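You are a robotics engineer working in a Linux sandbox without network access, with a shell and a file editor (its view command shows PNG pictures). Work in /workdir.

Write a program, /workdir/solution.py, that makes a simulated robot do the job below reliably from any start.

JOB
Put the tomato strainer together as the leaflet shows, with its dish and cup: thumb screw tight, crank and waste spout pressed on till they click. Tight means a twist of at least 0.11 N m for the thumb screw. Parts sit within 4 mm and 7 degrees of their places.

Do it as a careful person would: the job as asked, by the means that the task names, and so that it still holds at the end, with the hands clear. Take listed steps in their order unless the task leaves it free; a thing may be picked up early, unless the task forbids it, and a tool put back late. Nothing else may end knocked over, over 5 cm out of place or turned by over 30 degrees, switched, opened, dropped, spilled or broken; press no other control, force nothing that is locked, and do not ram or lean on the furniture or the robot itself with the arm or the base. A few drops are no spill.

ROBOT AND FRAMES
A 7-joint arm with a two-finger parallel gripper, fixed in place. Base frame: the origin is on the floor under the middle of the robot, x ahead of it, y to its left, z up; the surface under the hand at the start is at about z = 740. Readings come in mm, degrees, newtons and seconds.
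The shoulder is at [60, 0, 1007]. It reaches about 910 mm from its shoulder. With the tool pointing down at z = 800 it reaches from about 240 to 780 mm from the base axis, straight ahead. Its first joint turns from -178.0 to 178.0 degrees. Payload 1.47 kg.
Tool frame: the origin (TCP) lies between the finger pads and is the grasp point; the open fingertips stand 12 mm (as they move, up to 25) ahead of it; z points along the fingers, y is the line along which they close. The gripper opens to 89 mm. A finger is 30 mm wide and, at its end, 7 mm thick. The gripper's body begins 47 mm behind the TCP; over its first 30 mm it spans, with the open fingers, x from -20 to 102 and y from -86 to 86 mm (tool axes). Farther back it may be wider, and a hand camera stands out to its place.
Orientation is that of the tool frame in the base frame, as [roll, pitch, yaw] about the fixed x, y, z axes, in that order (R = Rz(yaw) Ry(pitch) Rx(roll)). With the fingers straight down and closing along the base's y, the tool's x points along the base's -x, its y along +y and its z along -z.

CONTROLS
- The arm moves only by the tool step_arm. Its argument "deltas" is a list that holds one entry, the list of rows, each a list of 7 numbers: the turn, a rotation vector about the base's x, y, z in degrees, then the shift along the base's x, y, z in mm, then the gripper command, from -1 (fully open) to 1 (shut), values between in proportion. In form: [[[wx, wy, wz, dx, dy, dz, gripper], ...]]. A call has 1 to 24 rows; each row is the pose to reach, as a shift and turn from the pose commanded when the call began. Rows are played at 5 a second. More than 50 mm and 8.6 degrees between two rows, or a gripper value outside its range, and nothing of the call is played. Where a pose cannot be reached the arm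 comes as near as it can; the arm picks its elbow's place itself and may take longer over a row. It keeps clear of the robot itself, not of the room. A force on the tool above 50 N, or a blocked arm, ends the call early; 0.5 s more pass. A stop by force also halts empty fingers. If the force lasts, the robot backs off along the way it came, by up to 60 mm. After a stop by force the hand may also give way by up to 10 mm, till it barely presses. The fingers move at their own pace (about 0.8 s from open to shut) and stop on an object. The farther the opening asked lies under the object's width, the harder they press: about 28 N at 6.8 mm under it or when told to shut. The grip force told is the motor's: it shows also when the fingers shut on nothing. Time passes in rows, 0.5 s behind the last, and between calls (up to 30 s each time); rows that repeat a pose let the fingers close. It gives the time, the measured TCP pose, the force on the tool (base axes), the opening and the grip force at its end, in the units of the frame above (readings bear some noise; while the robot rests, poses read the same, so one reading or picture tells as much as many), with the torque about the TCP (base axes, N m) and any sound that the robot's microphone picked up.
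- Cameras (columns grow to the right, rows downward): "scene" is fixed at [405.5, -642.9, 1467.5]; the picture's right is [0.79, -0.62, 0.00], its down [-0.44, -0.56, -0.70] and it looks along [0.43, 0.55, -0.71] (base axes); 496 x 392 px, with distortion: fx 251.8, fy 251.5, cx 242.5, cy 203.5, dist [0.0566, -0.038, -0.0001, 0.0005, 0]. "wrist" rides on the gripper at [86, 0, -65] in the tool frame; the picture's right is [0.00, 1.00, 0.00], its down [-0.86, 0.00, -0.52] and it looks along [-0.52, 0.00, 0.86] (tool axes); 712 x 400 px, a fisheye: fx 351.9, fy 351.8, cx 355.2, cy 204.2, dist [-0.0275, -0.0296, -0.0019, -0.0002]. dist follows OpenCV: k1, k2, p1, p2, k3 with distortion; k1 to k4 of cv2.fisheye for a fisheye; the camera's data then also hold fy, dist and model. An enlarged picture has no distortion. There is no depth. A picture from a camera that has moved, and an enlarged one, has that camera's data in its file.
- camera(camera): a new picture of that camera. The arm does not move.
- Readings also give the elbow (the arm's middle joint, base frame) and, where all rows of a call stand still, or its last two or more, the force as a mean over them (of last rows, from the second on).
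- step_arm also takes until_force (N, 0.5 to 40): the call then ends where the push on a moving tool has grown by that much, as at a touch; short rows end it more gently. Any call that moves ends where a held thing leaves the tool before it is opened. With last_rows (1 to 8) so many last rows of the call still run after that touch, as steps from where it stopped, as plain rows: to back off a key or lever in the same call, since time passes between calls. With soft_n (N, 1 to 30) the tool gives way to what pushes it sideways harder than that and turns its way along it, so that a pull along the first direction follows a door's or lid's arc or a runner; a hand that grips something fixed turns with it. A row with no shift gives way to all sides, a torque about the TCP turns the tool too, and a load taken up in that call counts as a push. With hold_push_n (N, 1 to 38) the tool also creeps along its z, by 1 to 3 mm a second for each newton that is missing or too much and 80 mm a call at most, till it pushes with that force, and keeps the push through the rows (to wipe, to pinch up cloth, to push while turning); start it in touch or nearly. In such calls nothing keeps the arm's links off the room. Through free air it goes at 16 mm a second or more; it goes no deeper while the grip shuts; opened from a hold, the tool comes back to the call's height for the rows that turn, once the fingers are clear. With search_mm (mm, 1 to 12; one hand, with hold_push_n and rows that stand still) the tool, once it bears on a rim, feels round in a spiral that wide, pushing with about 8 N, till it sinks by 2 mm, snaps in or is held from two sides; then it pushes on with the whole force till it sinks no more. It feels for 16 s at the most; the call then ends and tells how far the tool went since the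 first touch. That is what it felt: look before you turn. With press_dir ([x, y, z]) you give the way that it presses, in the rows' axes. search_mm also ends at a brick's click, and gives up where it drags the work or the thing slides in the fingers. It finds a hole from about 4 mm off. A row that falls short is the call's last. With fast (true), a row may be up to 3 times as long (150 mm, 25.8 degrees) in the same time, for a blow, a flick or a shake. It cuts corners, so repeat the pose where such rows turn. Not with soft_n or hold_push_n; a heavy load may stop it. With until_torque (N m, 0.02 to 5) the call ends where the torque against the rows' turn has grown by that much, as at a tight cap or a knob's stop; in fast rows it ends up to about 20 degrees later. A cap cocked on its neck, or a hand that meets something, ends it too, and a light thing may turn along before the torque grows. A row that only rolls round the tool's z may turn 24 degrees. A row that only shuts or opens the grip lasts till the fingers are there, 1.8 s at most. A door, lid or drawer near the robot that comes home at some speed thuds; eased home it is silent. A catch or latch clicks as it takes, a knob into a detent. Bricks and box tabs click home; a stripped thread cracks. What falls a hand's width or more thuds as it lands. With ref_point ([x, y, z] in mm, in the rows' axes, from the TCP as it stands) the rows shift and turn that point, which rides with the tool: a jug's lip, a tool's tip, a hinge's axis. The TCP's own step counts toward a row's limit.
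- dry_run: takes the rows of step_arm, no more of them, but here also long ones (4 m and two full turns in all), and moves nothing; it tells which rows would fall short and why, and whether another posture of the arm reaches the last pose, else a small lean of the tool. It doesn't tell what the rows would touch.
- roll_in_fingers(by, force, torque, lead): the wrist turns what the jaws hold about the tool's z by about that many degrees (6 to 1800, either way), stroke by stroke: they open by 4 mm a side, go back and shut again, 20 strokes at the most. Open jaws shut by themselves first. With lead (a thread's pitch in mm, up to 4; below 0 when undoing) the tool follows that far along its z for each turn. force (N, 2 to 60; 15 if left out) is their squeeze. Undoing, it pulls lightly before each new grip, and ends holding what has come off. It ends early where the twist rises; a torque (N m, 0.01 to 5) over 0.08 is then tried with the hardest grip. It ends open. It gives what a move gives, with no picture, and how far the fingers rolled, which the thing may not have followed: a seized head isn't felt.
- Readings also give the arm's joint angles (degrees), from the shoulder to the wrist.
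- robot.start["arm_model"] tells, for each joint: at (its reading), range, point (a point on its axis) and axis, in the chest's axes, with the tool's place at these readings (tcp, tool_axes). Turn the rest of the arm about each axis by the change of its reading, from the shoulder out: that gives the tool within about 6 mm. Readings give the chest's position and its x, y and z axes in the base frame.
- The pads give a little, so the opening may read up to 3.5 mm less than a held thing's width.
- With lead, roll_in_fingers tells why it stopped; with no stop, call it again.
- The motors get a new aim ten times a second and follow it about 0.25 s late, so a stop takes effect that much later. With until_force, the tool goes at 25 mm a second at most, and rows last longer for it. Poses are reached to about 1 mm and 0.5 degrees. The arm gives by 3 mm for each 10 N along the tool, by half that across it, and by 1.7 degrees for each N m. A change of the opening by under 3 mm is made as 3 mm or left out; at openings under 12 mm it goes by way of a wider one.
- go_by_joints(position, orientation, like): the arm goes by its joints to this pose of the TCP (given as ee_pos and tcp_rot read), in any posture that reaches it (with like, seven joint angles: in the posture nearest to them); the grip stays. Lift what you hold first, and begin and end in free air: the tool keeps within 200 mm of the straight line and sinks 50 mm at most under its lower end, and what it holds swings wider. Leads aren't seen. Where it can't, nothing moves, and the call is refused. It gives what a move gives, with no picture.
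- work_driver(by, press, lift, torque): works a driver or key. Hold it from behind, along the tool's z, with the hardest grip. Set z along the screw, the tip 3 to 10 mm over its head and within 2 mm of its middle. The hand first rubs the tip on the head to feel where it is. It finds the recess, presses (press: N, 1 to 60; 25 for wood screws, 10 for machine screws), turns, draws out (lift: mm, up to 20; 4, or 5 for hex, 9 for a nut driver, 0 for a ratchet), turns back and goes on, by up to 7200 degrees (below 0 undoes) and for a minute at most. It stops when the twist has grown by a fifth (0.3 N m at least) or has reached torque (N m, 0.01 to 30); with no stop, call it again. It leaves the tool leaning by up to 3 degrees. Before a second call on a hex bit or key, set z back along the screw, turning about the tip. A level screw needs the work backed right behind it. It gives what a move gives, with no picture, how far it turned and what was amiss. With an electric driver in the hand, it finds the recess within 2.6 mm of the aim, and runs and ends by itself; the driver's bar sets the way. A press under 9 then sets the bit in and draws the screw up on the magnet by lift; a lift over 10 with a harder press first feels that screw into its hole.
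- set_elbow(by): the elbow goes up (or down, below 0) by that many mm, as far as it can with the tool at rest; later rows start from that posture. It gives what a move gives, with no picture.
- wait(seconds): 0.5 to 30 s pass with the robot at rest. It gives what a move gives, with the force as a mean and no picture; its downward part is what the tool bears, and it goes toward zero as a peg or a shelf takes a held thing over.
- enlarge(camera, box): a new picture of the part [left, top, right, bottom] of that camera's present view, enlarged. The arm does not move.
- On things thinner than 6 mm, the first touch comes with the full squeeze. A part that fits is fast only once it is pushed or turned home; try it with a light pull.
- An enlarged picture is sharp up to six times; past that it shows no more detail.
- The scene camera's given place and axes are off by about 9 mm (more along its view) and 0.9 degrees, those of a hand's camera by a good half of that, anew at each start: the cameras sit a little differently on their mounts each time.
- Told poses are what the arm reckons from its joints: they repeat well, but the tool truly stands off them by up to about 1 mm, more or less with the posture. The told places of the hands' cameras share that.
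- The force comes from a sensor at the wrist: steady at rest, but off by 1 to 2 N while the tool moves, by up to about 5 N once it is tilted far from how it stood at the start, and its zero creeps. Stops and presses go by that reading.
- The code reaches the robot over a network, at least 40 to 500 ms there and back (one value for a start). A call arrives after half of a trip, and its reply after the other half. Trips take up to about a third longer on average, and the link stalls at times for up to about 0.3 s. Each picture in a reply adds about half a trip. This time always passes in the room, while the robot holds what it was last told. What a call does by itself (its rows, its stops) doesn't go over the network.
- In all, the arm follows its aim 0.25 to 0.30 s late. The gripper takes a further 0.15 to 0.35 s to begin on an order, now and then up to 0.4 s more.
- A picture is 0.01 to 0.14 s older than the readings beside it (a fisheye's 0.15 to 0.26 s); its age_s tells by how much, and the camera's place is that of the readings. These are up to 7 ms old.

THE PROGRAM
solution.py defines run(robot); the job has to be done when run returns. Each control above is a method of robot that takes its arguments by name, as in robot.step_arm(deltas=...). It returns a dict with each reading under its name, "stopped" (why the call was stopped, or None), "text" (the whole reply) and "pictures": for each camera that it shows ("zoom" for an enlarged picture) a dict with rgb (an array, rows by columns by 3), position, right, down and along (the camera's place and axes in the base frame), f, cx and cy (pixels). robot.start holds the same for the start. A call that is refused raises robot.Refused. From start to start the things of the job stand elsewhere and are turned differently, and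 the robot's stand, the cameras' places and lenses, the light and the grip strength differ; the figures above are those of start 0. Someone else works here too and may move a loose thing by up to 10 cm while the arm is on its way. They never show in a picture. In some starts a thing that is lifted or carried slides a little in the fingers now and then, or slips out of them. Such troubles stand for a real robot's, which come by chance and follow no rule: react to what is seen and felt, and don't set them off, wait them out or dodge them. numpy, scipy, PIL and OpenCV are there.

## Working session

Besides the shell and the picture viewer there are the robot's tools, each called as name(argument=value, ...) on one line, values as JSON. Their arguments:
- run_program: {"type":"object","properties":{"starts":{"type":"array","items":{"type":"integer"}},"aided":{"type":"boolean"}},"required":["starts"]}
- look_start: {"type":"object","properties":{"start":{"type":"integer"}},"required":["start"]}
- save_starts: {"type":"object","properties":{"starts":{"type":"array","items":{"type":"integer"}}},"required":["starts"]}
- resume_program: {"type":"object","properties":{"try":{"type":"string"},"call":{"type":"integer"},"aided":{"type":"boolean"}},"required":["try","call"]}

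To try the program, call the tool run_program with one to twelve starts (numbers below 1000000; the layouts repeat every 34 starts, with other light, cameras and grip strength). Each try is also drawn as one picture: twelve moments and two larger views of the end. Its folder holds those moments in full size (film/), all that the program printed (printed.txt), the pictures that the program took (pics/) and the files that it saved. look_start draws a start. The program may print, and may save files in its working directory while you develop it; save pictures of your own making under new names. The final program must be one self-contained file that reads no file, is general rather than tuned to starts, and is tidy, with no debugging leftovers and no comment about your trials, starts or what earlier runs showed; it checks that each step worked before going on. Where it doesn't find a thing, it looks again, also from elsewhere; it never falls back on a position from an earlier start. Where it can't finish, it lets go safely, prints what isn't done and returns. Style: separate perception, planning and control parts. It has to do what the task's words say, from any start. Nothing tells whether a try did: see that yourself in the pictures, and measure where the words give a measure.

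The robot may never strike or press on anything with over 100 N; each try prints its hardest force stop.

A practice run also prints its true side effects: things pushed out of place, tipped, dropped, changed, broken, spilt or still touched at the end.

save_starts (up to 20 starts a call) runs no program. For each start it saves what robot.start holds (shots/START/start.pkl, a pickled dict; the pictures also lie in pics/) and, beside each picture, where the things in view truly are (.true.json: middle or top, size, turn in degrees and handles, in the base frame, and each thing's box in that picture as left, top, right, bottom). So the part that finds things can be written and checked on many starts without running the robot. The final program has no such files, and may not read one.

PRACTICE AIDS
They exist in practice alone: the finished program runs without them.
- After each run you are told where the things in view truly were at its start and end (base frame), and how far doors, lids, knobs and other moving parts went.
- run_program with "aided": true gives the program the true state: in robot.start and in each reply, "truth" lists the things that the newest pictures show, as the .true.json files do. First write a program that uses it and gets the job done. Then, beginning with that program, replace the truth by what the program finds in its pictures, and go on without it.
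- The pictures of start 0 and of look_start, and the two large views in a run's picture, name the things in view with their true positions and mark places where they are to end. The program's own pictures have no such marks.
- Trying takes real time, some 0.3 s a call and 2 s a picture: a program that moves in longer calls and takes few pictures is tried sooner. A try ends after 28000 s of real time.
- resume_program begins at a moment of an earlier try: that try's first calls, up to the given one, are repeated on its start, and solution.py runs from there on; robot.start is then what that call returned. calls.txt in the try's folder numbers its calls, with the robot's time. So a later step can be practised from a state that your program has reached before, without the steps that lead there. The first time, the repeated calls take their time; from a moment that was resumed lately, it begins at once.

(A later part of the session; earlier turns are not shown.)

```bash
cd /workdir && cat src/00_head.py src/10_shapes.py src/15_parts.py
```

```text
"""Puts the tomato strainer together as its leaflet shows.

Order of work: dish, cup, auger, screen, thumb screw, bushing, crank, spout,
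hopper, plunger.  Lengths are in mm, angles in degrees, poses are 4x4 matrices
in the robot's base frame.

Parts of this file: geometry, models, perception, planning, control, the job.
"""
from functools import lru_cache

import cv2
import numpy as np
from scipy.ndimage import gaussian_filter1d
from scipy.spatial.transform import Rotation


# =============================================================================
# Geometry
# =============================================================================

X, Y, Z = np.eye(3)


def unit(v):
    v = np.asarray(v, float)
    return v / np.maximum(np.linalg.norm(v, axis=-1, keepdims=True), 1e-12)


def norm(v):
    return float(np.linalg.norm(v))


def rot(vector):
    """Rotation matrix of a rotation vector in degrees."""
    return Rotation.from_rotvec(np.array(vector, float), degrees=True).as_matrix()


def rotvec(matrix):
    return Rotation.from_matrix(matrix).as_rotvec(degrees=True)


def pose(position=(0, 0, 0), axes=None):
    T = np.eye(4)
    T[:3, 3] = position
    if axes is not None:
        T[:3, :3] = axes
    return T


def inverse(T):
    return pose(-T[:3, :3].T @ T[:3, 3], T[:3, :3].T)


def apply(T, points):
    return np.asarray(points, float) @ T[:3, :3].T + T[:3, 3]


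def shifted(T, shift):
    return pose(T[:3, 3] + shift, T[:3, :3])


def turned(T, vector, about):
    """T turned by a rotation vector about the given point."""
    R = rot(vector)
    return pose(np.asarray(about) - R @ about, R) @ T


def axes_from(z, x):
    """Axes with the given z, and with x as near as can be to the given one."""
    z = unit(z)
    y = unit(np.cross(z, x))
    return np.column_stack([np.cross(y, z), y, z])


def bearing(degrees):
    """Level unit vector with that heading."""
    return rot(Z * degrees)[:, 0]


def heading(v):
    return float(np.degrees(np.arctan2(v[1], v[0])))


def angle_between(a, b):
    return float(np.degrees(np.arccos(np.clip(unit(a) @ unit(b), -1, 1))))


def shortest_turn(a, b):
    """Rotation vector that takes direction a to direction b."""
    return unit(np.cross(a, b)) * angle_between(a, b)


def wrapped(degrees):
    return (degrees + 180) % 360 - 180


# =============================================================================
# Models: solids, the parts, the stand
# =============================================================================

class Lathe:
    """Solid of revolution about its z; profile is a closed list of (r, z)."""

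    def __init__(self, colour, profile, place=None, smooth=()):
        self.colour = colour
        self.profile = np.array(profile, float)
        self.place = pose() if place is None else place
        self.faces = [(a, b) for a, b in zip(self.profile, np.roll(self.profile, -1, 0))
                      if a[0] > 0 or b[0] > 0]
        self.creases = [p for i, p in enumerate(self.profile) if p[0] > 0 and i not in smooth]

    @staticmethod
    def ring(r, z, count):
        a = np.arange(count) * 2 * np.pi / count
        return np.column_stack([r * np.cos(a), r * np.sin(a), np.full(count, z)])

    def edges(self, eye, spacing):
        """Points and tangents of the creases, and of the outline seen from the eye."""
        points, tangents = [], []
        for r, z in self.creases:
            ring = self.ring(r, z, max(10, int(2 * np.pi * r / spacing)))
            points.append(ring)
            tangents.append(np.cross(Z, ring))
        for (r0, z0), (r1, z1) in self.faces:
            if z1 - z0 < 1:
                continue
            cosine = (r0 + (r1 - r0) / (z1 - z0) * (eye[2] - z0)) / max(np.hypot(*eye[:2]), 1e-6)
            if abs(cosine) >= 1:
                continue
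            for side in (-1, 1):
                out = bearing(heading(eye) + side * np.degrees(np.arccos(cosine)))
                line = sample_line(r0 * out + z0 * Z, r1 * out + z1 * Z, spacing / 2)
                points.append(line[0])
                tangents.append(line[1])
        return np.vstack(points), np.vstack(tangents)

    def hides(self, points, rays):
        hidden = np.zeros(len(points), bool)
        p, d = points[:, :2], rays[:, :2]
        with np.errstate(divide='ignore', invalid='ignore'):
            for (r0, z0), (r1, z1) in self.faces:
                if z0 == z1:
                    s = (z0 - points[:, 2]) / rays[:, 2]
                    r = np.linalg.norm(p + d * s[:, None], axis=1)
                    hidden |= (s > 0) & (r > min(r0, r1)) & (r < max(r0, r1))
                    continue
                slope = (r1 - r0) / (z1 - z0)
                r, dr = r0 + slope * (points[:, 2] - z0), slope * rays[:, 2]
                a, b, c = (d * d).sum(1) - dr * dr, (p * d).sum(1) - r * dr, (p * p).sum(1) - r * r
                root = np.sqrt(b * b - a * c)
                for s in ((-b - root) / a, (-b + root) / a):
                    z = points[:, 2] + s * rays[:, 2]
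                    hidden |= (s > 0) & (z > min(z0, z1)) & (z < max(z0, z1))
        return hidden

    def lumps(self):
        """Point sets whose convex hulls make up the solid's outer form."""
        return [np.vstack([self.ring(*a, 20), self.ring(*b, 20)]) for a, b in self.faces if b[1] > a[1]]

    def distance(self, points):
        """Distance of points from the surface, below zero inside."""
        flat = np.column_stack([np.hypot(points[:, 0], points[:, 1]), points[:, 2]])
        nearest = np.full(len(points), np.inf)
        inside = np.zeros(len(points), bool)
        for a, b in self.faces:
            t = np.clip((flat - a) @ (b - a) / ((b - a) @ (b - a)), 0, 1)
            nearest = np.minimum(nearest, np.linalg.norm(flat - a - t[:, None] * (b - a), axis=1))
            if a[1] != b[1]:
                t = (flat[:, 1] - a[1]) / (b[1] - a[1])
                inside ^= (t >= 0) & (t < 1) & (flat[:, 0] < a[0] + t * (b[0] - a[0]))
        return np.where(inside, -nearest, nearest)


class Block:
    """Box between two corners, with its upright edges rounded; with a wall, an open tray."""

    def __init__(self, colour, low, high, place=None, corner=0.0, wall=0.0):
        self.colour, self.corner, self.wall = colour, corner, wall
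        low, high = np.array(low, float), np.array(high, float)
        self.half = (high - low) / 2
        self.place = (pose() if place is None else place) @ pose((low + high) / 2)

    def loop(self, z, inset=0.0):
        radius = max(self.corner - inset, 0.0)
        arc = (0, 30, 60, 90) if radius else (0,)
        reach = self.half * (1, 1, 0) - (radius + inset) * (X + Y)
        return np.array([reach * np.sign(bearing(q + 45)) + radius * bearing(q + a) + z * Z
                         for q in (0, 90, 180, 270) for a in arc])

    def edges(self, eye, spacing):
        loops = [self.loop(self.half[2]), self.loop(self.half[2] if self.wall else -self.half[2], self.wall)]
        lines = [] if self.corner else list(zip(*loops))
        for loop in loops:
            lines += zip(loop, np.roll(loop, -1, 0))
        points, tangents = zip(*(sample_line(a, b, spacing) for a, b in lines))
        return np.vstack(points), np.vstack(tangents)

    def hides(self, points, rays):
        half = self.half - 0.3 * self.corner * (X + Y)
        with np.errstate(divide='ignore', invalid='ignore'):
            a, b = (-half - points) / rays, (half - points) / rays
            enter, leave = np.minimum(a, b).max(1), np.maximum(a, b).min(1)
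            hidden = leave > np.maximum(enter, 0)
            if self.wall:
                hidden &= (points + rays * np.maximum(enter, 0)[:, None])[:, 2] < half[2] - 1
        return hidden

    def lumps(self):
        return [np.vstack([self.loop(self.half[2]), self.loop(-self.half[2], self.wall)])]

    def distance(self, points):
        q = np.abs(points[:, :2]) - self.half[:2] + self.corner
        side = np.linalg.norm(np.maximum(q, 0), axis=1) + np.minimum(q.max(1), 0) - self.corner
        q = np.column_stack([side, np.abs(points[:, 2]) - self.half[2]])
        outer = np.linalg.norm(np.maximum(q, 0), axis=1) + np.minimum(q.max(1), 0)
        if not self.wall:
            return outer
        return np.maximum(outer, np.minimum(-side - self.wall, points[:, 2] + self.half[2] - self.wall))


class Coil:
    """Round bead wound about z; stations lists (z, outer radius) for each half turn."""

    def __init__(self, colour, stations, bead):
        self.colour, self.bead, self.place = colour, bead, pose()
        stations = np.array(stations, float)
        steps = np.arange(len(stations))
        t = np.arange(0, steps[-1] + 1e-6, 1 / 18)
        r = np.interp(t, steps, stations[:, 1]) - bead
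        self.path = np.column_stack([r * np.cos(np.pi * t), -r * np.sin(np.pi * t),
                                     np.interp(t, steps, stations[:, 0])])

    def edges(self, eye, spacing):
        tangents = np.gradient(self.path, axis=0)
        out = self.bead * unit(np.cross(tangents, eye - self.path))
        return np.vstack([self.path + out, self.path - out]), np.vstack([tangents, tangents])

    def hides(self, points, rays):
        along = rays @ self.path.T - (points * rays).sum(1)[:, None]
        square = (points ** 2).sum(1)[:, None] + (self.path ** 2).sum(1) - 2 * points @ self.path.T
        return ((along > 0) & (square - along ** 2 < (0.9 * self.bead) ** 2)).any(1)

    def lumps(self):
        ball = self.bead * np.vstack([np.eye(3), -np.eye(3)])
        return [(self.path[i:i + 7:3, None] + ball).reshape(-1, 3) for i in range(0, len(self.path) - 1, 6)]

    def distance(self, points):
        return np.linalg.norm(points[:, None] - self.path[::3], axis=2).min(1) - self.bead


def sample_line(a, b, spacing):
    count = max(1, int(norm(b - a) / spacing))
    t = (np.arange(count)[:, None] + 0.5) / count
    return a + t * (b - a), np.tile(b - a, (count, 1))


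class Shape:
    """A thing made of solids."""

    def __init__(self, *solids):
        self.solids = solids
        self.lumps = [(s.colour, apply(s.place, lump)) for s in solids for lump in s.lumps()]
        self.points = np.vstack([lump for _, lump in self.lumps])
        self.lump_centres = np.array([lump.mean(0) for _, lump in self.lumps])
        self.round = not any(isinstance(s, Block) for s in solids)
        self.centre = (self.points.min(0) + self.points.max(0)) / 2
        self.radius = float(np.linalg.norm(self.points - self.centre, axis=1).max())

    def edges(self, T, eye, spacing):
        """Points and tangents, in the base frame, of the edges that the eye sees."""
        points, tangents = [], []
        for solid in self.solids:
            place = T @ solid.place
            p, t = solid.edges(apply(inverse(place), eye), spacing)
            points.append(apply(place, p))
            tangents.append(unit(t) @ place[:3, :3].T)
        points, tangents = np.vstack(points), np.vstack(tangents)
        seen = ~self.hides(T, points, eye)
        return points[seen], tangents[seen]

    def hides(self, T, points, eye):
        """Which of the points the thing, at T, hides from the eye."""
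        rays = unit(eye - points)
        hidden = np.zeros(len(points), bool)
        for solid in self.solids:
            place = T @ solid.place
            hidden |= solid.hides(apply(inverse(place), points + 0.8 * rays), rays @ place[:3, :3])
        return hidden

    def skin(self, spacing):
        """Points all over the outer form, about that far apart."""
        points = []
        for _, lump in self.lumps:
            a, b = np.split(lump, 2)
            loops = [a + t * (b - a) for t in np.linspace(0, 1, int(norm(b[0] - a[0]) / spacing) + 2)]
            for loop in loops + [(loop + loop.mean(0)) / 2 for loop in (a, b)]:
                for p, q in zip(loop, np.roll(loop, -1, 0)):
                    points.append(np.linspace(p, q, int(norm(q - p) / spacing) + 1, endpoint=False))
        points = np.vstack(points)
        return points[np.unique(np.round(points / (0.5 * spacing)), axis=0, return_index=True)[1]]

    def distance(self, T, points):
        return np.min([s.distance(apply(inverse(T @ s.place), points)) for s in self.solids], axis=0)


def rod(colour, *outline, **more):
    """Solid lathe from its outer (r, z) points, by rising z."""
    return Lathe(colour, [*outline, (0, outline[-1][1]), (0, outline[0][1])], **more)


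# The stand's frame lies on the table under the throat; its x points to the spout.
AXIS_HEIGHT = 104.8
BARREL = pose((0, 0, AXIS_HEIGHT), axes_from(X, -Z))
BOARD_TOP, THROAT_TOP, BOSS_TOP = 12.0, 154.8, 144.8
REAR_X, BOSS_X, MOUTH_X = -40.0, 63.0, 75.0

STAND = Shape(
    Block('wood', (-59.8, -69.9, 0), (257.8, 69.9, BOARD_TOP), corner=2),
    Lathe('pale', [(26.9, -37.5), (26.9, 46), (31.4, 50), (31.4, MOUTH_X), (27.1, MOUTH_X), (25.4, 72.5), (25.4, 50),
                   (21.9, 50), (19.9, 47.6), (19.9, -30), (10.3, -30), (10.3, -38), (11.8, REAR_X), (22.8, REAR_X)], BARREL),
    Lathe('pale', [(24, 114), (24, THROAT_TOP), (20.4, THROAT_TOP), (18.4, 152.5), (18.4, 114)], smooth=(0, 4)),
    Lathe('pale', [(8, 132), (8, BOSS_TOP), (4.6, BOSS_TOP), (3.1, 143.1), (3.1, 132)], pose((BOSS_X, 0, 0)), smooth=(0, 4)),
    rod('pale', (40, BOARD_TOP), (40, 18.8)),
    Block('pale', (-18, -13, 15), (18, 13, 82), corner=3),
    *(rod('pale', (4.4, BOARD_TOP), (4.4, 13.5), place=pose((x, y, 0)), smooth=(0,))
      for x in (-48, 246) for y in (-58, 58)))

SHAPES = {
    'stand': STAND,
    'leaflet': Shape(*(Block('pale', (x, -1, 0), (x + 105, 1, 282), pose((0, 96.5 * side, 0), rot(X * 20 * side)))
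                       for x in (-210, -105, 0, 105) for side in (-1, 1))),
    'rest': Shape(*(Block('wood', (x, -32, 0), (x + 111, 32, 10)) for x in np.arange(5) * 111 - 277.5)),
    'dish': Shape(Block('pale', (-44.9, -53.9, 0), (44.9, 53.9, 42), corner=10.5, wall=3.8)),
    'cup': Shape(Lathe('yellow', [(25, 0), (28, 52), (24.9, 52), (22, 3), (0, 3), (0, 0)])),
    'auger': Shape(rod('pale', (3, 0), (4.9, 2), (4.9, 42)),
                   rod('pale', (19, 42), (19, 45.6), (11, 45.6), (11, 147), (4.1, 226.8), smooth=(2, 3)),
                   Coil('pale', [(50.9, 19), (62.8, 19), (74.7, 19), (86.6, 19), (98.5, 19), (110.5, 19),
                                  (121.9, 18.1), (130, 16.4), (138, 16.4), (146, 16.4), (154.1, 15.5),
                                  (162.1, 14.6), (170.2, 13.6), (178.2, 12.7), (186.3, 11.7), (194.3, 10.8),
                                  (202.3, 9.8), (210.3, 8.9), (218.4, 8)], 2.95)),
    'screen': Shape(Lathe('pale', [(22.9, 0), (24.9, 2), (24.9, 9), (22.8, 9), (22.8, 17), (24.9, 17), (24.9, 29),
                                   (21.6, 29), (13, 96), (13, 108), (11.4, 110), (9, 110), (17.6, 0)])),
    'screw': Shape(rod('pale', (1.2, 0), (2.2, 1.5), (2.2, 19.7)),
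                   rod('black', (4.9, 19.7), (4.9, 24), (12, 24), (12, 36.5), (10.5, 38))),
    'bushing': Shape(Lathe('blue', [(8.3, 0), (9.8, 1.8), (9.8, 9), (16, 9), (16, 21), (5.4, 21), (5.4, 2), (7, 0)])),
    'crank': Shape(Lathe('pale', [(11, 0), (11, 25), (0, 25), (0, 18), (5.4, 18), (5.4, 1.8), (7.3, 0)], smooth=(3, 4)),
                   Block('pale', (9, -6.2, 18.5), (73.5, 6.2, 24.5)),
                   rod('orange', (7.8, 25), (11, 32), (11, 66), (6.9, 72), place=pose((68, 0, 0)), smooth=(1, 2))),
    'spout': Shape(Lathe('orange', [(18, 0), (18, 50), (9, 50), (9, 12), (13.4, 12), (13.4, 2.2), (15.1, 0)])),
    'hopper': Shape(Lathe('pale', [(18, 0), (18, 15), (24, 15), (24, 26.6), (58.4, 68.7), (58.4, 88), (53.7, 88),
                                    (53.7, 69), (20.3, 29), (14.6, 26), (14.6, 0)], smooth=(7, 8, 9))),
    'plunger': Shape(rod('orange', (13.5, 0), (13.5, 29), (19.5, 29), (19.5, 34.2), (11, 40.2), (11, 111.5),
                         (15.9, 119), (15.9, 123.5), (10.8, 128.5), smooth=(1, 4, 5))),
    'block': Shape(Block('wood', (-56, -30, 0), (56, 30, 24)),
                   Lathe('wood', [(3.6, 23), (3.6, 24), (3.5, 24), (3.5, 23)], pose((-37, 0, 0)), smooth=(0, 1, 3)),
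                   Lathe('wood', [(14.4, 23), (14.4, 24), (14.3, 24), (14.3, 23)], pose((31, 0, 0)), smooth=(0, 1, 3))),
}


# The colour by which each thing is first picked out, and the middle of that patch.
MARKS = {'stand': ('wood', (115, 0, 12)), 'leaflet': ('pale', (0, 0, 90)), 'rest': ('wood', (0, 0, 10)),
         'block': ('wood', (0, 0, 15)), 'dish': ('pale', (0, 0, 21)), 'cup': ('yellow', (0, 0, 26)),
         'auger': ('pale', (0, 0, 115)), 'screen': ('pale', (0, 0, 45)), 'screw': ('black', (0, 0, 30)),
         'bushing': ('blue', (0, 0, 12)), 'crank': ('orange', (68, 0, 48)), 'spout': ('orange', (0, 0, 25)),
         'hopper': ('pale', (0, 0, 65)), 'plunger': ('orange', (0, 0, 62))}

TABLE, CRADLE = 740.0, 786.0


def resting(name, tilt, level=TABLE):
    """A thing on a level surface, its z tilted from upright about its x."""
    R = rot(X * tilt)
    return pose(Z * (level - (SHAPES[name].points @ R[2]).min()), R)


def usual_attitudes(name):
    if name in ('auger', 'screen', 'bushing', 'spout'):
        return [pose(Z * CRADLE, rot(X * 90))]
    return [resting(name, tilt) for tilt in {'screw': (90,), 'crank': (90, -90)}.get(name, (0,))]
```

```bash
cd /workdir && cat src/17_arm.py src/20_view.py
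```

```text
# =============================================================================
# Models: the arm and its hand
# =============================================================================

SHOULDER = np.array([60.0, 0.0, 1007.0])
UPPER_ARM = np.array([52.5, 0.0, 293.0])
FOREARM = np.array([-77.5, 0.0, 342.5])
WRIST_TO_TCP = np.array([-76.0, 0.0, 247.0])
JOINT_RANGE = np.array([[-175, 175], [-116, 118], [-175, 175], [-3, 181], [-175, 175], [-95, 178], [-175, 175]])
FULL_OPENING = 88.8


def about(axis, radians):
    """A stack of rotations about one axis."""
    return Rotation.from_rotvec(np.multiply.outer(np.atleast_1d(radians), axis)).as_matrix()


def elbow_and_wrist(joints):
    q = np.radians(np.atleast_2d(joints)).T
    upper = about(Z, q[0]) @ about(Y, q[1]) @ about(Z, q[2])
    elbow = SHOULDER + upper @ UPPER_ARM
    return elbow, elbow + upper @ about(Y, q[3]) @ FOREARM


def postures(tool, margin=4.0):
    """All joint angles that reach a tool pose, one for each step of the last joint."""
    q7 = np.radians(np.arange(-172.0, 173.0, 4.0))
    hand = tool[:3, :3] @ about(Z, -q7 - np.pi)
    span = tool[:3, 3] - hand @ WRIST_TO_TCP - SHOULDER
    a, b = norm(UPPER_ARM), norm(FOREARM)
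    cosine = ((span ** 2).sum(1) - a * a - b * b) / (2 * a * b)
    q4 = np.arccos(np.clip(cosine, -1, 1)) + np.arctan2(*UPPER_ARM[::2]) - np.arctan2(*FOREARM[::2])
    in_forearm = about(Y, -q4) @ UPPER_ARM + FOREARM
    in_hand = np.einsum('nji,nj->ni', hand, span)
    ratio = in_forearm[:, 2] / np.hypot(in_hand[:, 0], in_hand[:, 2])
    solvable = (np.abs(cosine) < 0.985) & (np.abs(ratio) < 1)
    found = []
    for side in (1, -1):
        q6 = side * np.arccos(np.clip(ratio, -1, 1)) - np.arctan2(in_hand[:, 0], in_hand[:, 2])
        between = np.einsum('nij,nj->ni', about(Y, q6), in_hand)
        q5 = np.arctan2(in_forearm[:, 1], in_forearm[:, 0]) - np.arctan2(between[:, 1], between[:, 0])
        upper = hand @ about(Y, -q6) @ about(Z, -q5) @ about(Y, -q4)
        for lean in (1, -1):
            q1 = np.arctan2(lean * upper[:, 1, 2], lean * upper[:, 0, 2])
            q2 = lean * np.arccos(np.clip(upper[:, 2, 2], -1, 1))
            q3 = np.arctan2(lean * upper[:, 2, 1], -lean * upper[:, 2, 0])
            found.append(np.column_stack([q1, q2, q3, q4, q5, q6, q7])[solvable])
    q = np.degrees(np.vstack(found))
    q[:, [0, 2, 4]] = wrapped(q[:, [0, 2, 4]])
    q[:, 5] = wrapped(q[:, 5] - 40) + 40
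    return q[np.all((q > JOINT_RANGE[:, 0] + margin) & (q < JOINT_RANGE[:, 1] - margin), axis=1)]


def awkwardness(joints):
    """Small for a posture with the elbow up and the joints away from their ends."""
    joints = np.atleast_2d(joints)
    elbow, wrist = elbow_and_wrist(joints)
    side = unit(np.cross(Z, wrist - SHOULDER))
    up = unit(np.cross(wrist - SHOULDER, side))
    swivel = np.degrees(np.arctan2(((elbow - SHOULDER) * side).sum(1), ((elbow - SHOULDER) * up).sum(1)))
    room = np.minimum(joints - JOINT_RANGE[:, 0], JOINT_RANGE[:, 1] - joints)
    return (np.abs(swivel) + np.maximum(25 - room, 0).sum(1)
            + 0.3 * np.abs(joints[:, 2]) + 0.05 * np.abs(joints[:, 4]))


def best_posture(tool):
    """The handiest joint angles for a tool pose, or None where it is out of reach."""
    found = postures(tool)
    if len(found) == 0:
        return None
    cost = awkwardness(found)
    return found[cost.argmin()] if cost.min() < 90 else None


def fingertip(opening):
    """How far the fingertips stand ahead of the TCP."""
    return float(np.sqrt(53.0 ** 2 - (opening / 2 - 10.5) ** 2)) - 28.5


def hand_shape(opening):
    tip, gap = fingertip(opening), opening / 2
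    solids = [Block('pale', (-27, -54, -80), (27, 54, -47), corner=15)]
    for side in (pose(), pose(axes=rot(Z * 180))):
        solids += [Block('black', (-16, gap - 0.2, tip - 41), (16, gap + 6.3, tip), side),
                   Block('black', (-8, gap + 6, tip - 41), (8, gap + 13, tip - 9), side),
                   Block('black', (-14, gap, tip - 56), (14, gap + 20, tip - 38), side),
                   Block('black', (-14, gap, tip - 85), (14, gap + 46, tip - 53), side)]
    return Shape(*solids)


BACK_OF_HAND = Shape(Block('pale', (-38, -54, -165), (38, 54, -80), corner=25),
                     Block('pale', (-58, -15, -125), (-35, 15, -82)),
                     Block('black', (36, -12, -135), (100, 12, -95)),
                     Block('black', (75, -20, -106), (116, 20, -62)),
                     rod('pale', (45, -290), (45, -165))).skin(16)


@lru_cache(None)
def hand_skin(opening):
    return np.vstack([hand_shape(opening).skin(8), BACK_OF_HAND])


def tool_axes(facing, lean=0.0, towards=None):
    """Fingers down with the camera's side facing that heading, then swung up towards a heading."""
    towards = facing if towards is None else towards
    return rot(bearing(towards - 90) * lean) @ axes_from(-Z, bearing(facing))


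# =============================================================================
# Perception: pictures, and fitting shapes to their edges
# =============================================================================

class View:
    """A picture of the hand's camera.  mount: the camera in the tool frame; covers: what may hide things."""

    def __init__(self, picture, tool, mount, covers=()):
        self.rgb = np.ascontiguousarray(picture['rgb'])
        self.camera = tool @ mount
        self.focal = np.array([picture['f'], picture.get('fy', picture['f'])])
        self.middle = np.array([picture['cx'], picture['cy']])
        self.fisheye = np.array(picture['dist']) if picture.get('model') == 'fisheye' else None
        self.tool = tool
        self.covers = list(covers)
        self.size = np.array(self.rgb.shape[1::-1])
        lab = cv2.cvtColor(self.rgb.astype(np.float32) / 255, cv2.COLOR_RGB2Lab)
        self.lab = cv2.GaussianBlur(lab * np.float32((1, 1.6, 1.6)), (0, 0), 0.7)

    @property
    def eye(self):
        return self.camera[:3, 3]

    def bend(self, angle):
        return angle * (1 + sum(k * angle ** (2 * i + 2) for i, k in enumerate(self.fisheye)))

    def project(self, points):
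        c = apply(inverse(self.camera), np.atleast_2d(points))
        if self.fisheye is None:
            scale = 1 / np.maximum(c[:, 2], 1e-3)
        else:
            r = np.maximum(np.hypot(c[:, 0], c[:, 1]), 1e-9)
            angle = np.arctan2(r, c[:, 2])
            scale = np.where(angle < 1.3, self.bend(angle), angle) / r
        return self.middle + self.focal * c[:, :2] * scale[:, None]

    def rays(self, pixels):
        xy = (np.atleast_2d(pixels) - self.middle) / self.focal
        if self.fisheye is not None:
            angles = np.linspace(0, 1.3, 200)
            r = np.maximum(np.linalg.norm(xy, axis=1), 1e-9)
            xy = xy * (np.tan(np.interp(r, self.bend(angles), angles)) / r)[:, None]
        return unit(np.column_stack([xy, np.ones(len(xy))])) @ self.camera[:3, :3].T

    def at_height(self, pixels, z):
        """Where the rays of the pixels meet the level z."""
        rays = self.rays(pixels)
        return self.eye + rays * ((z - self.eye[2]) / np.minimum(rays[:, 2], -1e-3))[:, None]

    def holds(self, pixels, margin=0):
        return np.all((pixels >= margin) & (pixels <= self.size - 1 - margin), axis=1)

    def scale_at(self, point):
        """Pixels to the mm."""
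        return self.focal[0] / norm(point - self.eye)


class Matches:
    """The picture's edges that lie nearest to a shape's, within reach (mm)."""
    FAINT, CLEAR = 0.7, 3.0

    def __init__(self, view, shape, T, reach):
        self.view = view
        scale = view.scale_at(apply(T, shape.centre))
        points, tangents = shape.edges(T, view.eye, max(7 / scale, shape.radius / 50))
        pixels = view.project(points)
        along = view.project(points + 0.1 * tangents) - pixels
        keep = view.holds(pixels, 4) & (np.linalg.norm(along, axis=1) > 0.025 * scale)
        for cover, place in view.covers:
            if cover is not shape:
                keep[keep] = ~cover.hides(place, points[keep], view.eye)
        self.points = apply(inverse(T), points[keep])
        self.count = int(keep.sum())
        along = unit(along[keep])
        self.normals = along[:, ::-1] * (-1, 1)
        self.span = max(reach * scale, 2.0)
        self.targets, self.weights = pixels[keep], np.zeros(self.count)
        if self.count:
            self.search(along)

    def search(self, along):
        step = max(self.span / 20, 0.5)
        offsets = np.arange(-int(self.span / step) - 4, int(self.span / step) + 5) * step
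        line = self.targets[:, None] + offsets[:, None] * self.normals[:, None]
        profile = np.mean([cv2.remap(self.view.lab, np.float32(line + k * along[:, None]), None, cv2.INTER_LINEAR,
                                     borderMode=cv2.BORDER_REPLICATE) for k in (-3, -1, 1, 3)], axis=0)
        slope = gaussian_filter1d(profile, 1.3, axis=1, order=1, mode='nearest')
        strength = np.linalg.norm(slope, axis=2) / min(step, 1.0)
        before, here, after = strength[:, :-2], strength[:, 1:-1], strength[:, 2:]
        peaks = (here >= before) & (here > after) & (here > self.FAINT) & (np.abs(offsets[1:-1]) <= self.span)
        score = peaks * np.sqrt(here) * np.exp(-(offsets[1:-1] / self.span) ** 2)
        pick = np.arange(self.count), score.argmax(1)
        a, b, c = before[pick], here[pick], after[pick]
        found = offsets[1:-1][pick[1]] + step * np.clip(0.5 * (c - a) / np.maximum(2 * b - a - c, 1e-6), -1, 1)
        self.targets = self.targets + found[:, None] * self.normals
        self.weights = peaks[pick] * np.minimum(b / self.CLEAR, 1.0)

    def errors(self, T):
        return ((self.view.project(apply(T, self.points)) - self.targets) * self.normals).sum(1)

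    def linearised(self, T):
        """Points, errors (pixels), the errors' gradients by the points, and robust weights."""
        points, errors = apply(T, self.points), self.errors(T)
        gradients = np.column_stack([(self.errors(shifted(T, 0.05 * axis)) - errors) / 0.05 for axis in (X, Y, Z)])
        return points, errors, gradients, self.weights / (1 + (errors / max(self.span / 5, 0.7)) ** 2) ** 1.5


def motion_columns(points, gradients, frame):
    """How errors change as the points shift along (mm) and turn about (degrees) a frame's axes."""
    turning = np.cross(points - frame[:3, 3], gradients) * np.pi / 180
    return np.hstack([gradients @ frame[:3, :3], turning @ frame[:3, :3]])


def motion(six):
    return pose(six[:3], rot(six[3:]))


EDGE_NOISE = 2.5  # pixels; generous, since the errors of neighbouring points go together


def fit_pose(shape, guess, views, spread, frame=None, reaches=(4, 2, 1, 0.5)):
    """Refines a pose.  spread: how far the guess may be off along and about the frame's axes."""
    if frame is None:
        frame = pose(apply(guess, shape.centre))
    six, T = np.zeros(6), guess
    prior = np.diag(1 / np.square(spread))
    for reach in reaches:
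        matches = [Matches(view, shape, T, reach) for view in views]
        for _ in range(4):
            H, g = prior.copy(), prior @ six
            for match in matches:
                points, errors, gradients, weights = match.linearised(T)
                J = motion_columns(points, gradients, frame @ pose(six[:3]))
                H += J.T @ (J * weights[:, None]) / EDGE_NOISE ** 2
                g += J.T @ (weights * errors) / EDGE_NOISE ** 2
            six = six - np.linalg.solve(H, g)
            T = frame @ motion(six) @ inverse(frame) @ guess
    return T


def agreement(shape, T, views, within=0.45):
    """Share of the shape's visible edges that the pictures show at their place."""
    hits = count = 0
    for view in views:
        match = Matches(view, shape, T, 2 * within)
        hits += (match.weights * (np.abs(match.errors(T)) < max(match.span / 2, 1.2))).sum()
        count += match.count
    return hits / max(count, 30)


def fit_stand_and_mount(seen, mount, views):
    """Fits the stand's pose and the camera's seat on the hand to views, given where each view shows the stand."""
    spread = [50, 50, 0.6, 0.06, 0.06, 20] + [6, 6, 6, 1, 1, 1] + [0.35, 0.35, 0.35, 0.04, 0.04, 0.04] * len(views)
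    prior, state = np.diag(1 / np.square(spread)), np.zeros(len(spread))
    T = stand = pose((*seen[0][:2, 3], TABLE), rot(Z * heading(seen[0][:3, 0])))
    for first in (True, False, False):
        matches = [Matches(view, STAND, place if first else T, 0.8) for view, place in zip(views, seen)]
        for _ in range(3):
            H, g = prior.copy(), prior @ state
            for i, match in enumerate(matches):
                points, errors, gradients, weights = match.linearised(T)
                weights = match.weights if first else weights
                J = np.zeros((len(points), len(state)))
                J[:, :6] = motion_columns(points, gradients, T)
                J[:, 6:12] = J[:, 12 + 6 * i:18 + 6 * i] = -motion_columns(points, gradients, match.view.camera)
                H += J.T @ (J * weights[:, None]) / EDGE_NOISE ** 2
                g += J.T @ (weights * errors) / EDGE_NOISE ** 2
            state = state - np.linalg.solve(H, g)
            T, seat = stand @ motion(state[:6]), mount @ motion(state[6:12])
            for i, view in enumerate(views):
                view.camera = view.tool @ seat @ motion(state[12 + 6 * i:18 + 6 * i])
    return T, seat
```

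```bash
cd /workdir && cat src/25_find.py src/30_paths.py src/32_room.py src/40_arm.py src/45_eyes.py
```

```text
# =============================================================================
# Perception: finding things by their colours and outlines
# =============================================================================

COLOURS = ('table', 'wood', 'orange', 'yellow', 'blue', 'black', 'pale', 'hidden')
WOOD, HIDDEN = COLOURS.index('wood'), COLOURS.index('hidden')

# What a pixel of a colour (column) counts where a thing's colour (row) should be seen.
CREDIT = np.array([[0, 0, 0, 0, 0, 0, 0, 0],
                   [-1, 1, 0, 0, 0, 0, 0, 0],
                   [-1, -0.3, 1, -0.3, -0.5, -0.3, -0.5, 0],
                   [-1, -0.3, 0.5, 1, -0.5, -0.3, -0.5, 0],
                   [-1, -0.7, -0.5, -0.5, 1, 0.3, -0.3, 0],
                   [-1, -0.7, -0.5, -0.5, 0, 1, 0, 0],
                   [-1, -0.7, -0.5, -0.5, -0.5, 0.5, 1, 0]])


def table_tone(pictures):
    """The logarithm of the table's green, by which colours are told in any light."""
    pixels = np.log(np.vstack([cv2.blur(p['rgb'], (3, 3))[::4, ::4].reshape(-1, 3) for p in pictures]) + 4.0)
    green = (pixels[:, 0] - pixels[:, 1] < -0.1) & (pixels[:, 2] - pixels[:, 1] < -0.03)
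    return np.median(pixels[green] if green.any() else pixels, axis=0)


def colour_map(view, tone, hand):
    """Each pixel's colour.  The hand and the room round the table count as hidden."""
    light = np.log(cv2.GaussianBlur(view.rgb.astype(np.float32), (0, 0), 0.8) + 4) - tone
    red, blue, bright = light[..., 0] - light[..., 1], light[..., 2] - light[..., 1], light[..., 1]
    rules = {'yellow': (blue < -0.5) & (red < 0.75), 'orange': red > 0.7, 'blue': blue - red > 0.25,
             'wood': (red > 0.25) & (red - blue > 0.33), 'table': (red + blue < 0.2) & (np.abs(bright + 0.1) < 0.6),
             'black': bright < -0.35}
    colours = np.select(list(rules.values()), [COLOURS.index(c) for c in rules], COLOURS.index('pale')).astype(np.uint8)
    hidden = (colours == COLOURS.index('black')) & (grown(drawing(hand, view.tool, view), 18) > 0)
    table = cv2.findNonZero(cv2.erode(np.uint8(colours == 0), np.ones((7, 7))))
    if table is not None:
        room = cv2.fillConvexPoly(np.ones_like(colours), cv2.convexHull(table), 0)
        hidden |= (room > 0) & ((colours != COLOURS.index('orange')) | (bright < -1))
    colours[hidden] = HIDDEN
    return colours


def grown(mask, pixels):
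    return cv2.dilate(mask, np.ones((2 * pixels + 1, 2 * pixels + 1), np.uint8))


def paint(shape, T, pixels, size):
    """A picture of a shape's colours (0: none), given where its points fall."""
    canvas = np.zeros(size[::-1], np.uint8)
    corners = np.split(np.int32(np.clip(pixels, -2000, 3000) * 8), np.cumsum([len(lump) for _, lump in shape.lumps]))
    for i in np.argsort(shape.lump_centres @ T[2, :3]):
        cv2.fillConvexPoly(canvas, cv2.convexHull(corners[i]), COLOURS.index(shape.lumps[i][0]), shift=3)
    return canvas


def drawing(shape, T, view):
    return paint(shape, T, view.project(apply(T, shape.points)), view.size)


class Search:
    """Looks for one thing in some views; what the other known things account for is left out."""

    def __init__(self, name, views, known):
        self.shape, self.views, self.colour = SHAPES[name], views, COLOURS.index(MARKS[name][0])
        self.mark = np.array(MARKS[name][1], float)
        self.maps = []
        for view in views:
            colours = view.colours.copy()
            for other, T in known.items():
                if other != name:
                    drawn = grown(drawing(SHAPES[other], T, view), 7 if other == 'leaflet' else 2)
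                    taken = drawn > 0 if other == 'leaflet' else CREDIT[drawn, colours] > 0
                    colours[taken & ((colours != WOOD) | (self.colour == WOOD) | (other == 'leaflet'))] = HIDDEN
            self.maps.append(colours)

    def score(self, T):
        """Near 1 where the outline at T fills a patch of the right colours in all views."""
        credit = area = 0.0
        for view, colours in zip(self.views, self.maps):
            pixels = view.project(apply(T, self.shape.points))
            band = int(np.clip(0.15 * self.shape.radius * view.scale_at(T[:3, 3]), 3, 12))
            low = np.maximum(pixels.min(0) - band, 0).astype(int)
            high = np.minimum(pixels.max(0) + band + 2, view.size).astype(int)
            if np.any(high - low < 2):
                continue
            drawn, seen = paint(self.shape, T, pixels - low, high - low), colours[low[1]:high[1], low[0]:high[0]]
            around = (grown(np.uint8(drawn == self.colour), band) > 0) & (drawn == 0)
            credit += CREDIT[drawn, seen].sum() - np.sum(around & (seen == self.colour))
            area += np.sum((drawn > 0) * np.where(seen == HIDDEN, 0.15, 1.0))
        return credit / (area + 40)

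    def seeds(self, height):
        """Where the middles of patches of the thing's colour would lie at that height."""
        found = []
        for view, colours in zip(self.views, self.maps):
            patch = cv2.morphologyEx(np.uint8(colours == self.colour), cv2.MORPH_CLOSE, np.ones((3, 3)))
            for erosion in (3, 9, 21):
                _, _, stats, middles = cv2.connectedComponentsWithStats(cv2.erode(patch, np.ones((erosion,) * 2)))
                for stat, middle in zip(stats[1:], middles[1:]):
                    point = view.at_height(middle, height)[0]
                    span = (max(stat[2:4]) + erosion) / view.scale_at(point)
                    if (0.3 < span / self.shape.radius < 4 and norm(point[:2]) < 1150
                            and all(norm(point - other) > 0.25 * self.shape.radius for other in found)):
                        found.append(point)
        return found

    def climb(self, T, score):
        """Slides and turns the thing as long as its score grows."""
        step = 0.15 * self.shape.radius
        while step > 0.7:
            turn = Z * np.degrees(step / self.shape.radius)
            tries = [shifted(T, step * axis) for axis in (X, -X, Y, -Y)]
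            tries += [turned(T, sign * turn, apply(T, self.mark)) for sign in (1, -1)]
            scores = [self.score(t) for t in tries]
            if max(scores) > score + 1e-3:
                T, score = tries[int(np.argmax(scores))], max(scores)
            else:
                step /= 2
        return score, T

    def best(self, attitudes, possible=lambda point: True):
        """The best score and pose.  attitudes: poses whose place on the table and turn about z are open."""
        tries = []
        for attitude in attitudes:
            round_ = self.shape.round and abs(attitude[2, 2]) > 0.99
            for seed in self.seeds(apply(attitude, self.mark)[2]):
                if possible(seed):
                    spun = [turned(attitude, Z * yaw, (0, 0, 0)) for yaw in range(0, 360, 360 if round_ else 30)]
                    tries += sorted(((self.score(T), T) for T in (shifted(T, seed - apply(T, self.mark)) for T in spun)),
                                    key=lambda entry: -entry[0])[:2]
        tries.sort(key=lambda entry: -entry[0])
        return max((self.climb(T, score) for score, T in tries[:5]), key=lambda entry: entry[0], default=(0.0, None))


# =============================================================================
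# Planning: paths
# =============================================================================

def lean_and_facing(T):
    """A tool pose's swing away from straight down, and its facing, counted so that the last joint can follow."""
    lean = shortest_turn(-Z, T[:3, 2])
    outward = heading(T[:3, 3] - WRIST_TO_TCP[2] * T[:3, 2] - SHOULDER)
    return lean, outward + wrapped(heading(rot(-lean) @ T[:3, 0]) - outward)


def path_through(poses, stride, turn=7.5):
    """Poses along straight lines through the given ones, at most a stride and a turn apart."""
    path = []
    for a, b in zip(poses, poses[1:]):
        (lean_a, facing_a), (lean_b, facing_b) = lean_and_facing(a), lean_and_facing(b)
        sweep = np.hypot(norm(lean_b - lean_a), facing_b - facing_a) * 1.1
        count = int(max(norm(b[:3, 3] - a[:3, 3]) / stride, sweep / turn)) + 1
        for t in np.arange(1, count + 1) / count:
            path.append(pose(a[:3, 3] + t * (b[:3, 3] - a[:3, 3]),
                             rot(lean_a + t * (lean_b - lean_a)) @ tool_axes(facing_a + t * (facing_b - facing_a))))
    return path


# =============================================================================
# Planning: keeping clear of things
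# =============================================================================

OBSTACLES = {**SHAPES,
             'rest': Shape(Block('wood', (-277.5, -32, 0), (277.5, 32, 10)), Block('wood', (-277.5, -26, 0), (277.5, 26, 45))),
             'block': Shape(SHAPES['block'].solids[0]),
             'leaflet': Shape(*(Block('pale', (-210, -30 * (side < 0), 0), (210, 30 * (side > 0), 282),
                                      pose((0, -96.5 * side, 0), rot(X * -20 * side))) for side in (-1, 1)))}
FAR, FOREARM_RADIUS = 40.0, 65.0


@lru_cache(None)
def part_skin(name):
    return SHAPES[name].skin(9)


class Room:
    """Where things are, and what the hand holds: (name, pose in the tool frame) or None."""

    def __init__(self):
        self.places = {}
        self.load = None

    def gap(self, points, ignore=(), nearest=FAR):
        """How near the points come to the table or a thing."""
        if 'table' not in ignore:
            nearest = min(nearest, points[:, 2].min() - TABLE)
        for name, T in self.places.items():
            shape = OBSTACLES[name]
            if name in ignore:
                continue
            local = apply(inverse(T), points)
            near = np.all((local > shape.points.min(0) - nearest) & (local < shape.points.max(0) + nearest), axis=1)
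            if near.any():
                nearest = min(nearest, shape.distance(T, points[near]).min())
        return nearest

    def clearance(self, tool, opening, ignore=()):
        """How near the arm, the hand and its load come to anything; below zero also where out of reach."""
        joints = best_posture(tool)
        if joints is None:
            return -FAR
        points = hand_skin(round(opening))
        if self.load:
            points = np.vstack([points, apply(self.load[1], part_skin(self.load[0]))])
        elbow, wrist = elbow_and_wrist(joints)
        forearm = self.gap(np.linspace(elbow[0], wrist[0], 8), ignore, FAR + FOREARM_RADIUS) - FOREARM_RADIUS
        return min(self.gap(apply(tool, points), ignore), forearm)

    def route(self, start, goal, opening):
        """Via points and the goal for a clear way from start to goal, or None."""
        ends = [(T[:3, 3], self.clearance(T, opening) - 1) for T in (start, goal)]
        if best_posture(goal) is None:
            return None
        ends = [(end, max(gap, -5)) for end, gap in ends]
        ways = [[goal]]
        for lift, pull in [(0, 0), (40, 0), (80, 0), (40, 60), (130, 0), (90, 70), (180, 40), (150, 130), (250, 130)]:
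            top = max(start[2, 3], goal[2, 3]) + lift
            ways.append([shifted(T, Z * (top - T[2, 3]) - pull * unit(T[:3, 3] * (1, 1, 0))) for T in (start, goal)] + [goal])
        for margin, widening in ((28, 0.15), (14, 0.0)):
            for way in ways:
                if all(self.clearance(T, opening) >= min(margin, *(gap + widening * norm(T[:3, 3] - end) if widening or norm(T[:3, 3] - end) < 90 else margin for end, gap in ends))
                       for T in path_through([start, *way], 25, 10)):
                    return way
        return None


# =============================================================================
# Control: the arm
# =============================================================================

class Arm:
    """Moves the tool, and keeps the newest readings."""
    ROWS = 24

    def __init__(self, robot):
        self.robot, self.reading = robot, robot.start
        self.opening = FULL_OPENING
        self.told = ''

    def note(self, reply):
        self.reading = reply
        self.told += reply['text']
        return reply

    @property
    def tool(self):
        return pose(self.reading['ee_pos'], Rotation.from_euler('xyz', self.reading['tcp_rot'], degrees=True).as_matrix())

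    @property
    def gap(self):
        return float(self.reading['finger_gap'])

    @property
    def force(self):
        return np.array(self.reading['ft_force'], float)

    def rest(self, seconds=0.5):
        self.note(self.robot.wait(seconds=seconds))

    def follow(self, poses, **options):
        """Goes through the poses, five a second.  Returns why it stopped early, or None."""
        command = float(np.clip(1 - 2 * self.opening / FULL_OPENING, -1, 1))
        for first in range(0, len(poses), self.ROWS):
            start = self.tool
            rows = [[*rotvec(T[:3, :3] @ start[:3, :3].T), *(T[:3, 3] - start[:3, 3]), command]
                    for T in poses[first:first + self.ROWS]]
            reply = self.note(self.robot.step_arm(deltas=[np.round(rows, 4).tolist()], **options))
            if reply['stopped']:
                return reply['stopped']
        return None

    def move(self, *targets, stride=42.0, **options):
        return self.follow(path_through([self.tool, *targets], stride), **options)

    def settle(self, target):
        """Goes to a near pose as exactly as the arm can, and comes to rest."""
        self.follow(path_through([self.tool, target], 15) + [target] * 2)

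    def swing(self, target, joints):
        angles = Rotation.from_matrix(target[:3, :3]).as_euler('xyz', degrees=True)
        self.note(self.robot.go_by_joints(position=target[:3, 3].tolist(), orientation=angles.tolist(),
                                          like=np.asarray(joints).tolist()))

    def grip(self, opening):
        self.opening = opening
        self.follow([self.tool] * 3)


# =============================================================================
# Control: the hand's camera
# =============================================================================

class Eyes:
    """Takes pictures with the hand's camera."""
    WIDTH, HEIGHT = 712, 400

    def __init__(self, arm):
        self.arm = arm
        start = arm.robot.start['pictures']['wrist']
        told = pose(start['position'], axes_from(start['along'], start['right']))
        self.told_mount = self.mount = inverse(arm.tool) @ told
        self.lens = start
        self.tone = None

    def view(self, picture):
        axes = axes_from(picture['along'], picture['right']) @ self.told_mount[:3, :3].T
        tool = pose(self.arm.tool[:3, 3], axes)
        view = View(picture, tool, self.mount, [(hand_shape(self.arm.gap), tool)])
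        if self.tone is not None:
            view.colours = colour_map(view, self.tone, view.covers[0][0])
        return view

    def wide(self):
        self.arm.rest()
        return self.view(self.arm.robot.camera(camera='wrist')['pictures']['wrist'])

    def close(self, points, margin=12.0):
        """An enlarged picture of the points and a margin (mm) round them."""
        self.arm.rest()
        lens = View(self.lens, self.arm.tool, self.mount)
        size = np.array([self.WIDTH, self.HEIGHT])
        pixels = np.clip(lens.project(points), 0, size)
        side = np.ptp(pixels, axis=0).max() + 2 * margin * lens.scale_at(np.mean(points, axis=0))
        half = np.clip(side, 120, self.HEIGHT) / 2
        middle = np.clip((pixels.min(0) + pixels.max(0)) / 2, half, size - half)
        box = [int(round(v)) for v in (*(middle - half), *(middle + half))]
        picture = self.arm.robot.enlarge(camera='wrist', box=box)['pictures']['zoom']
        return self.view(picture)
```

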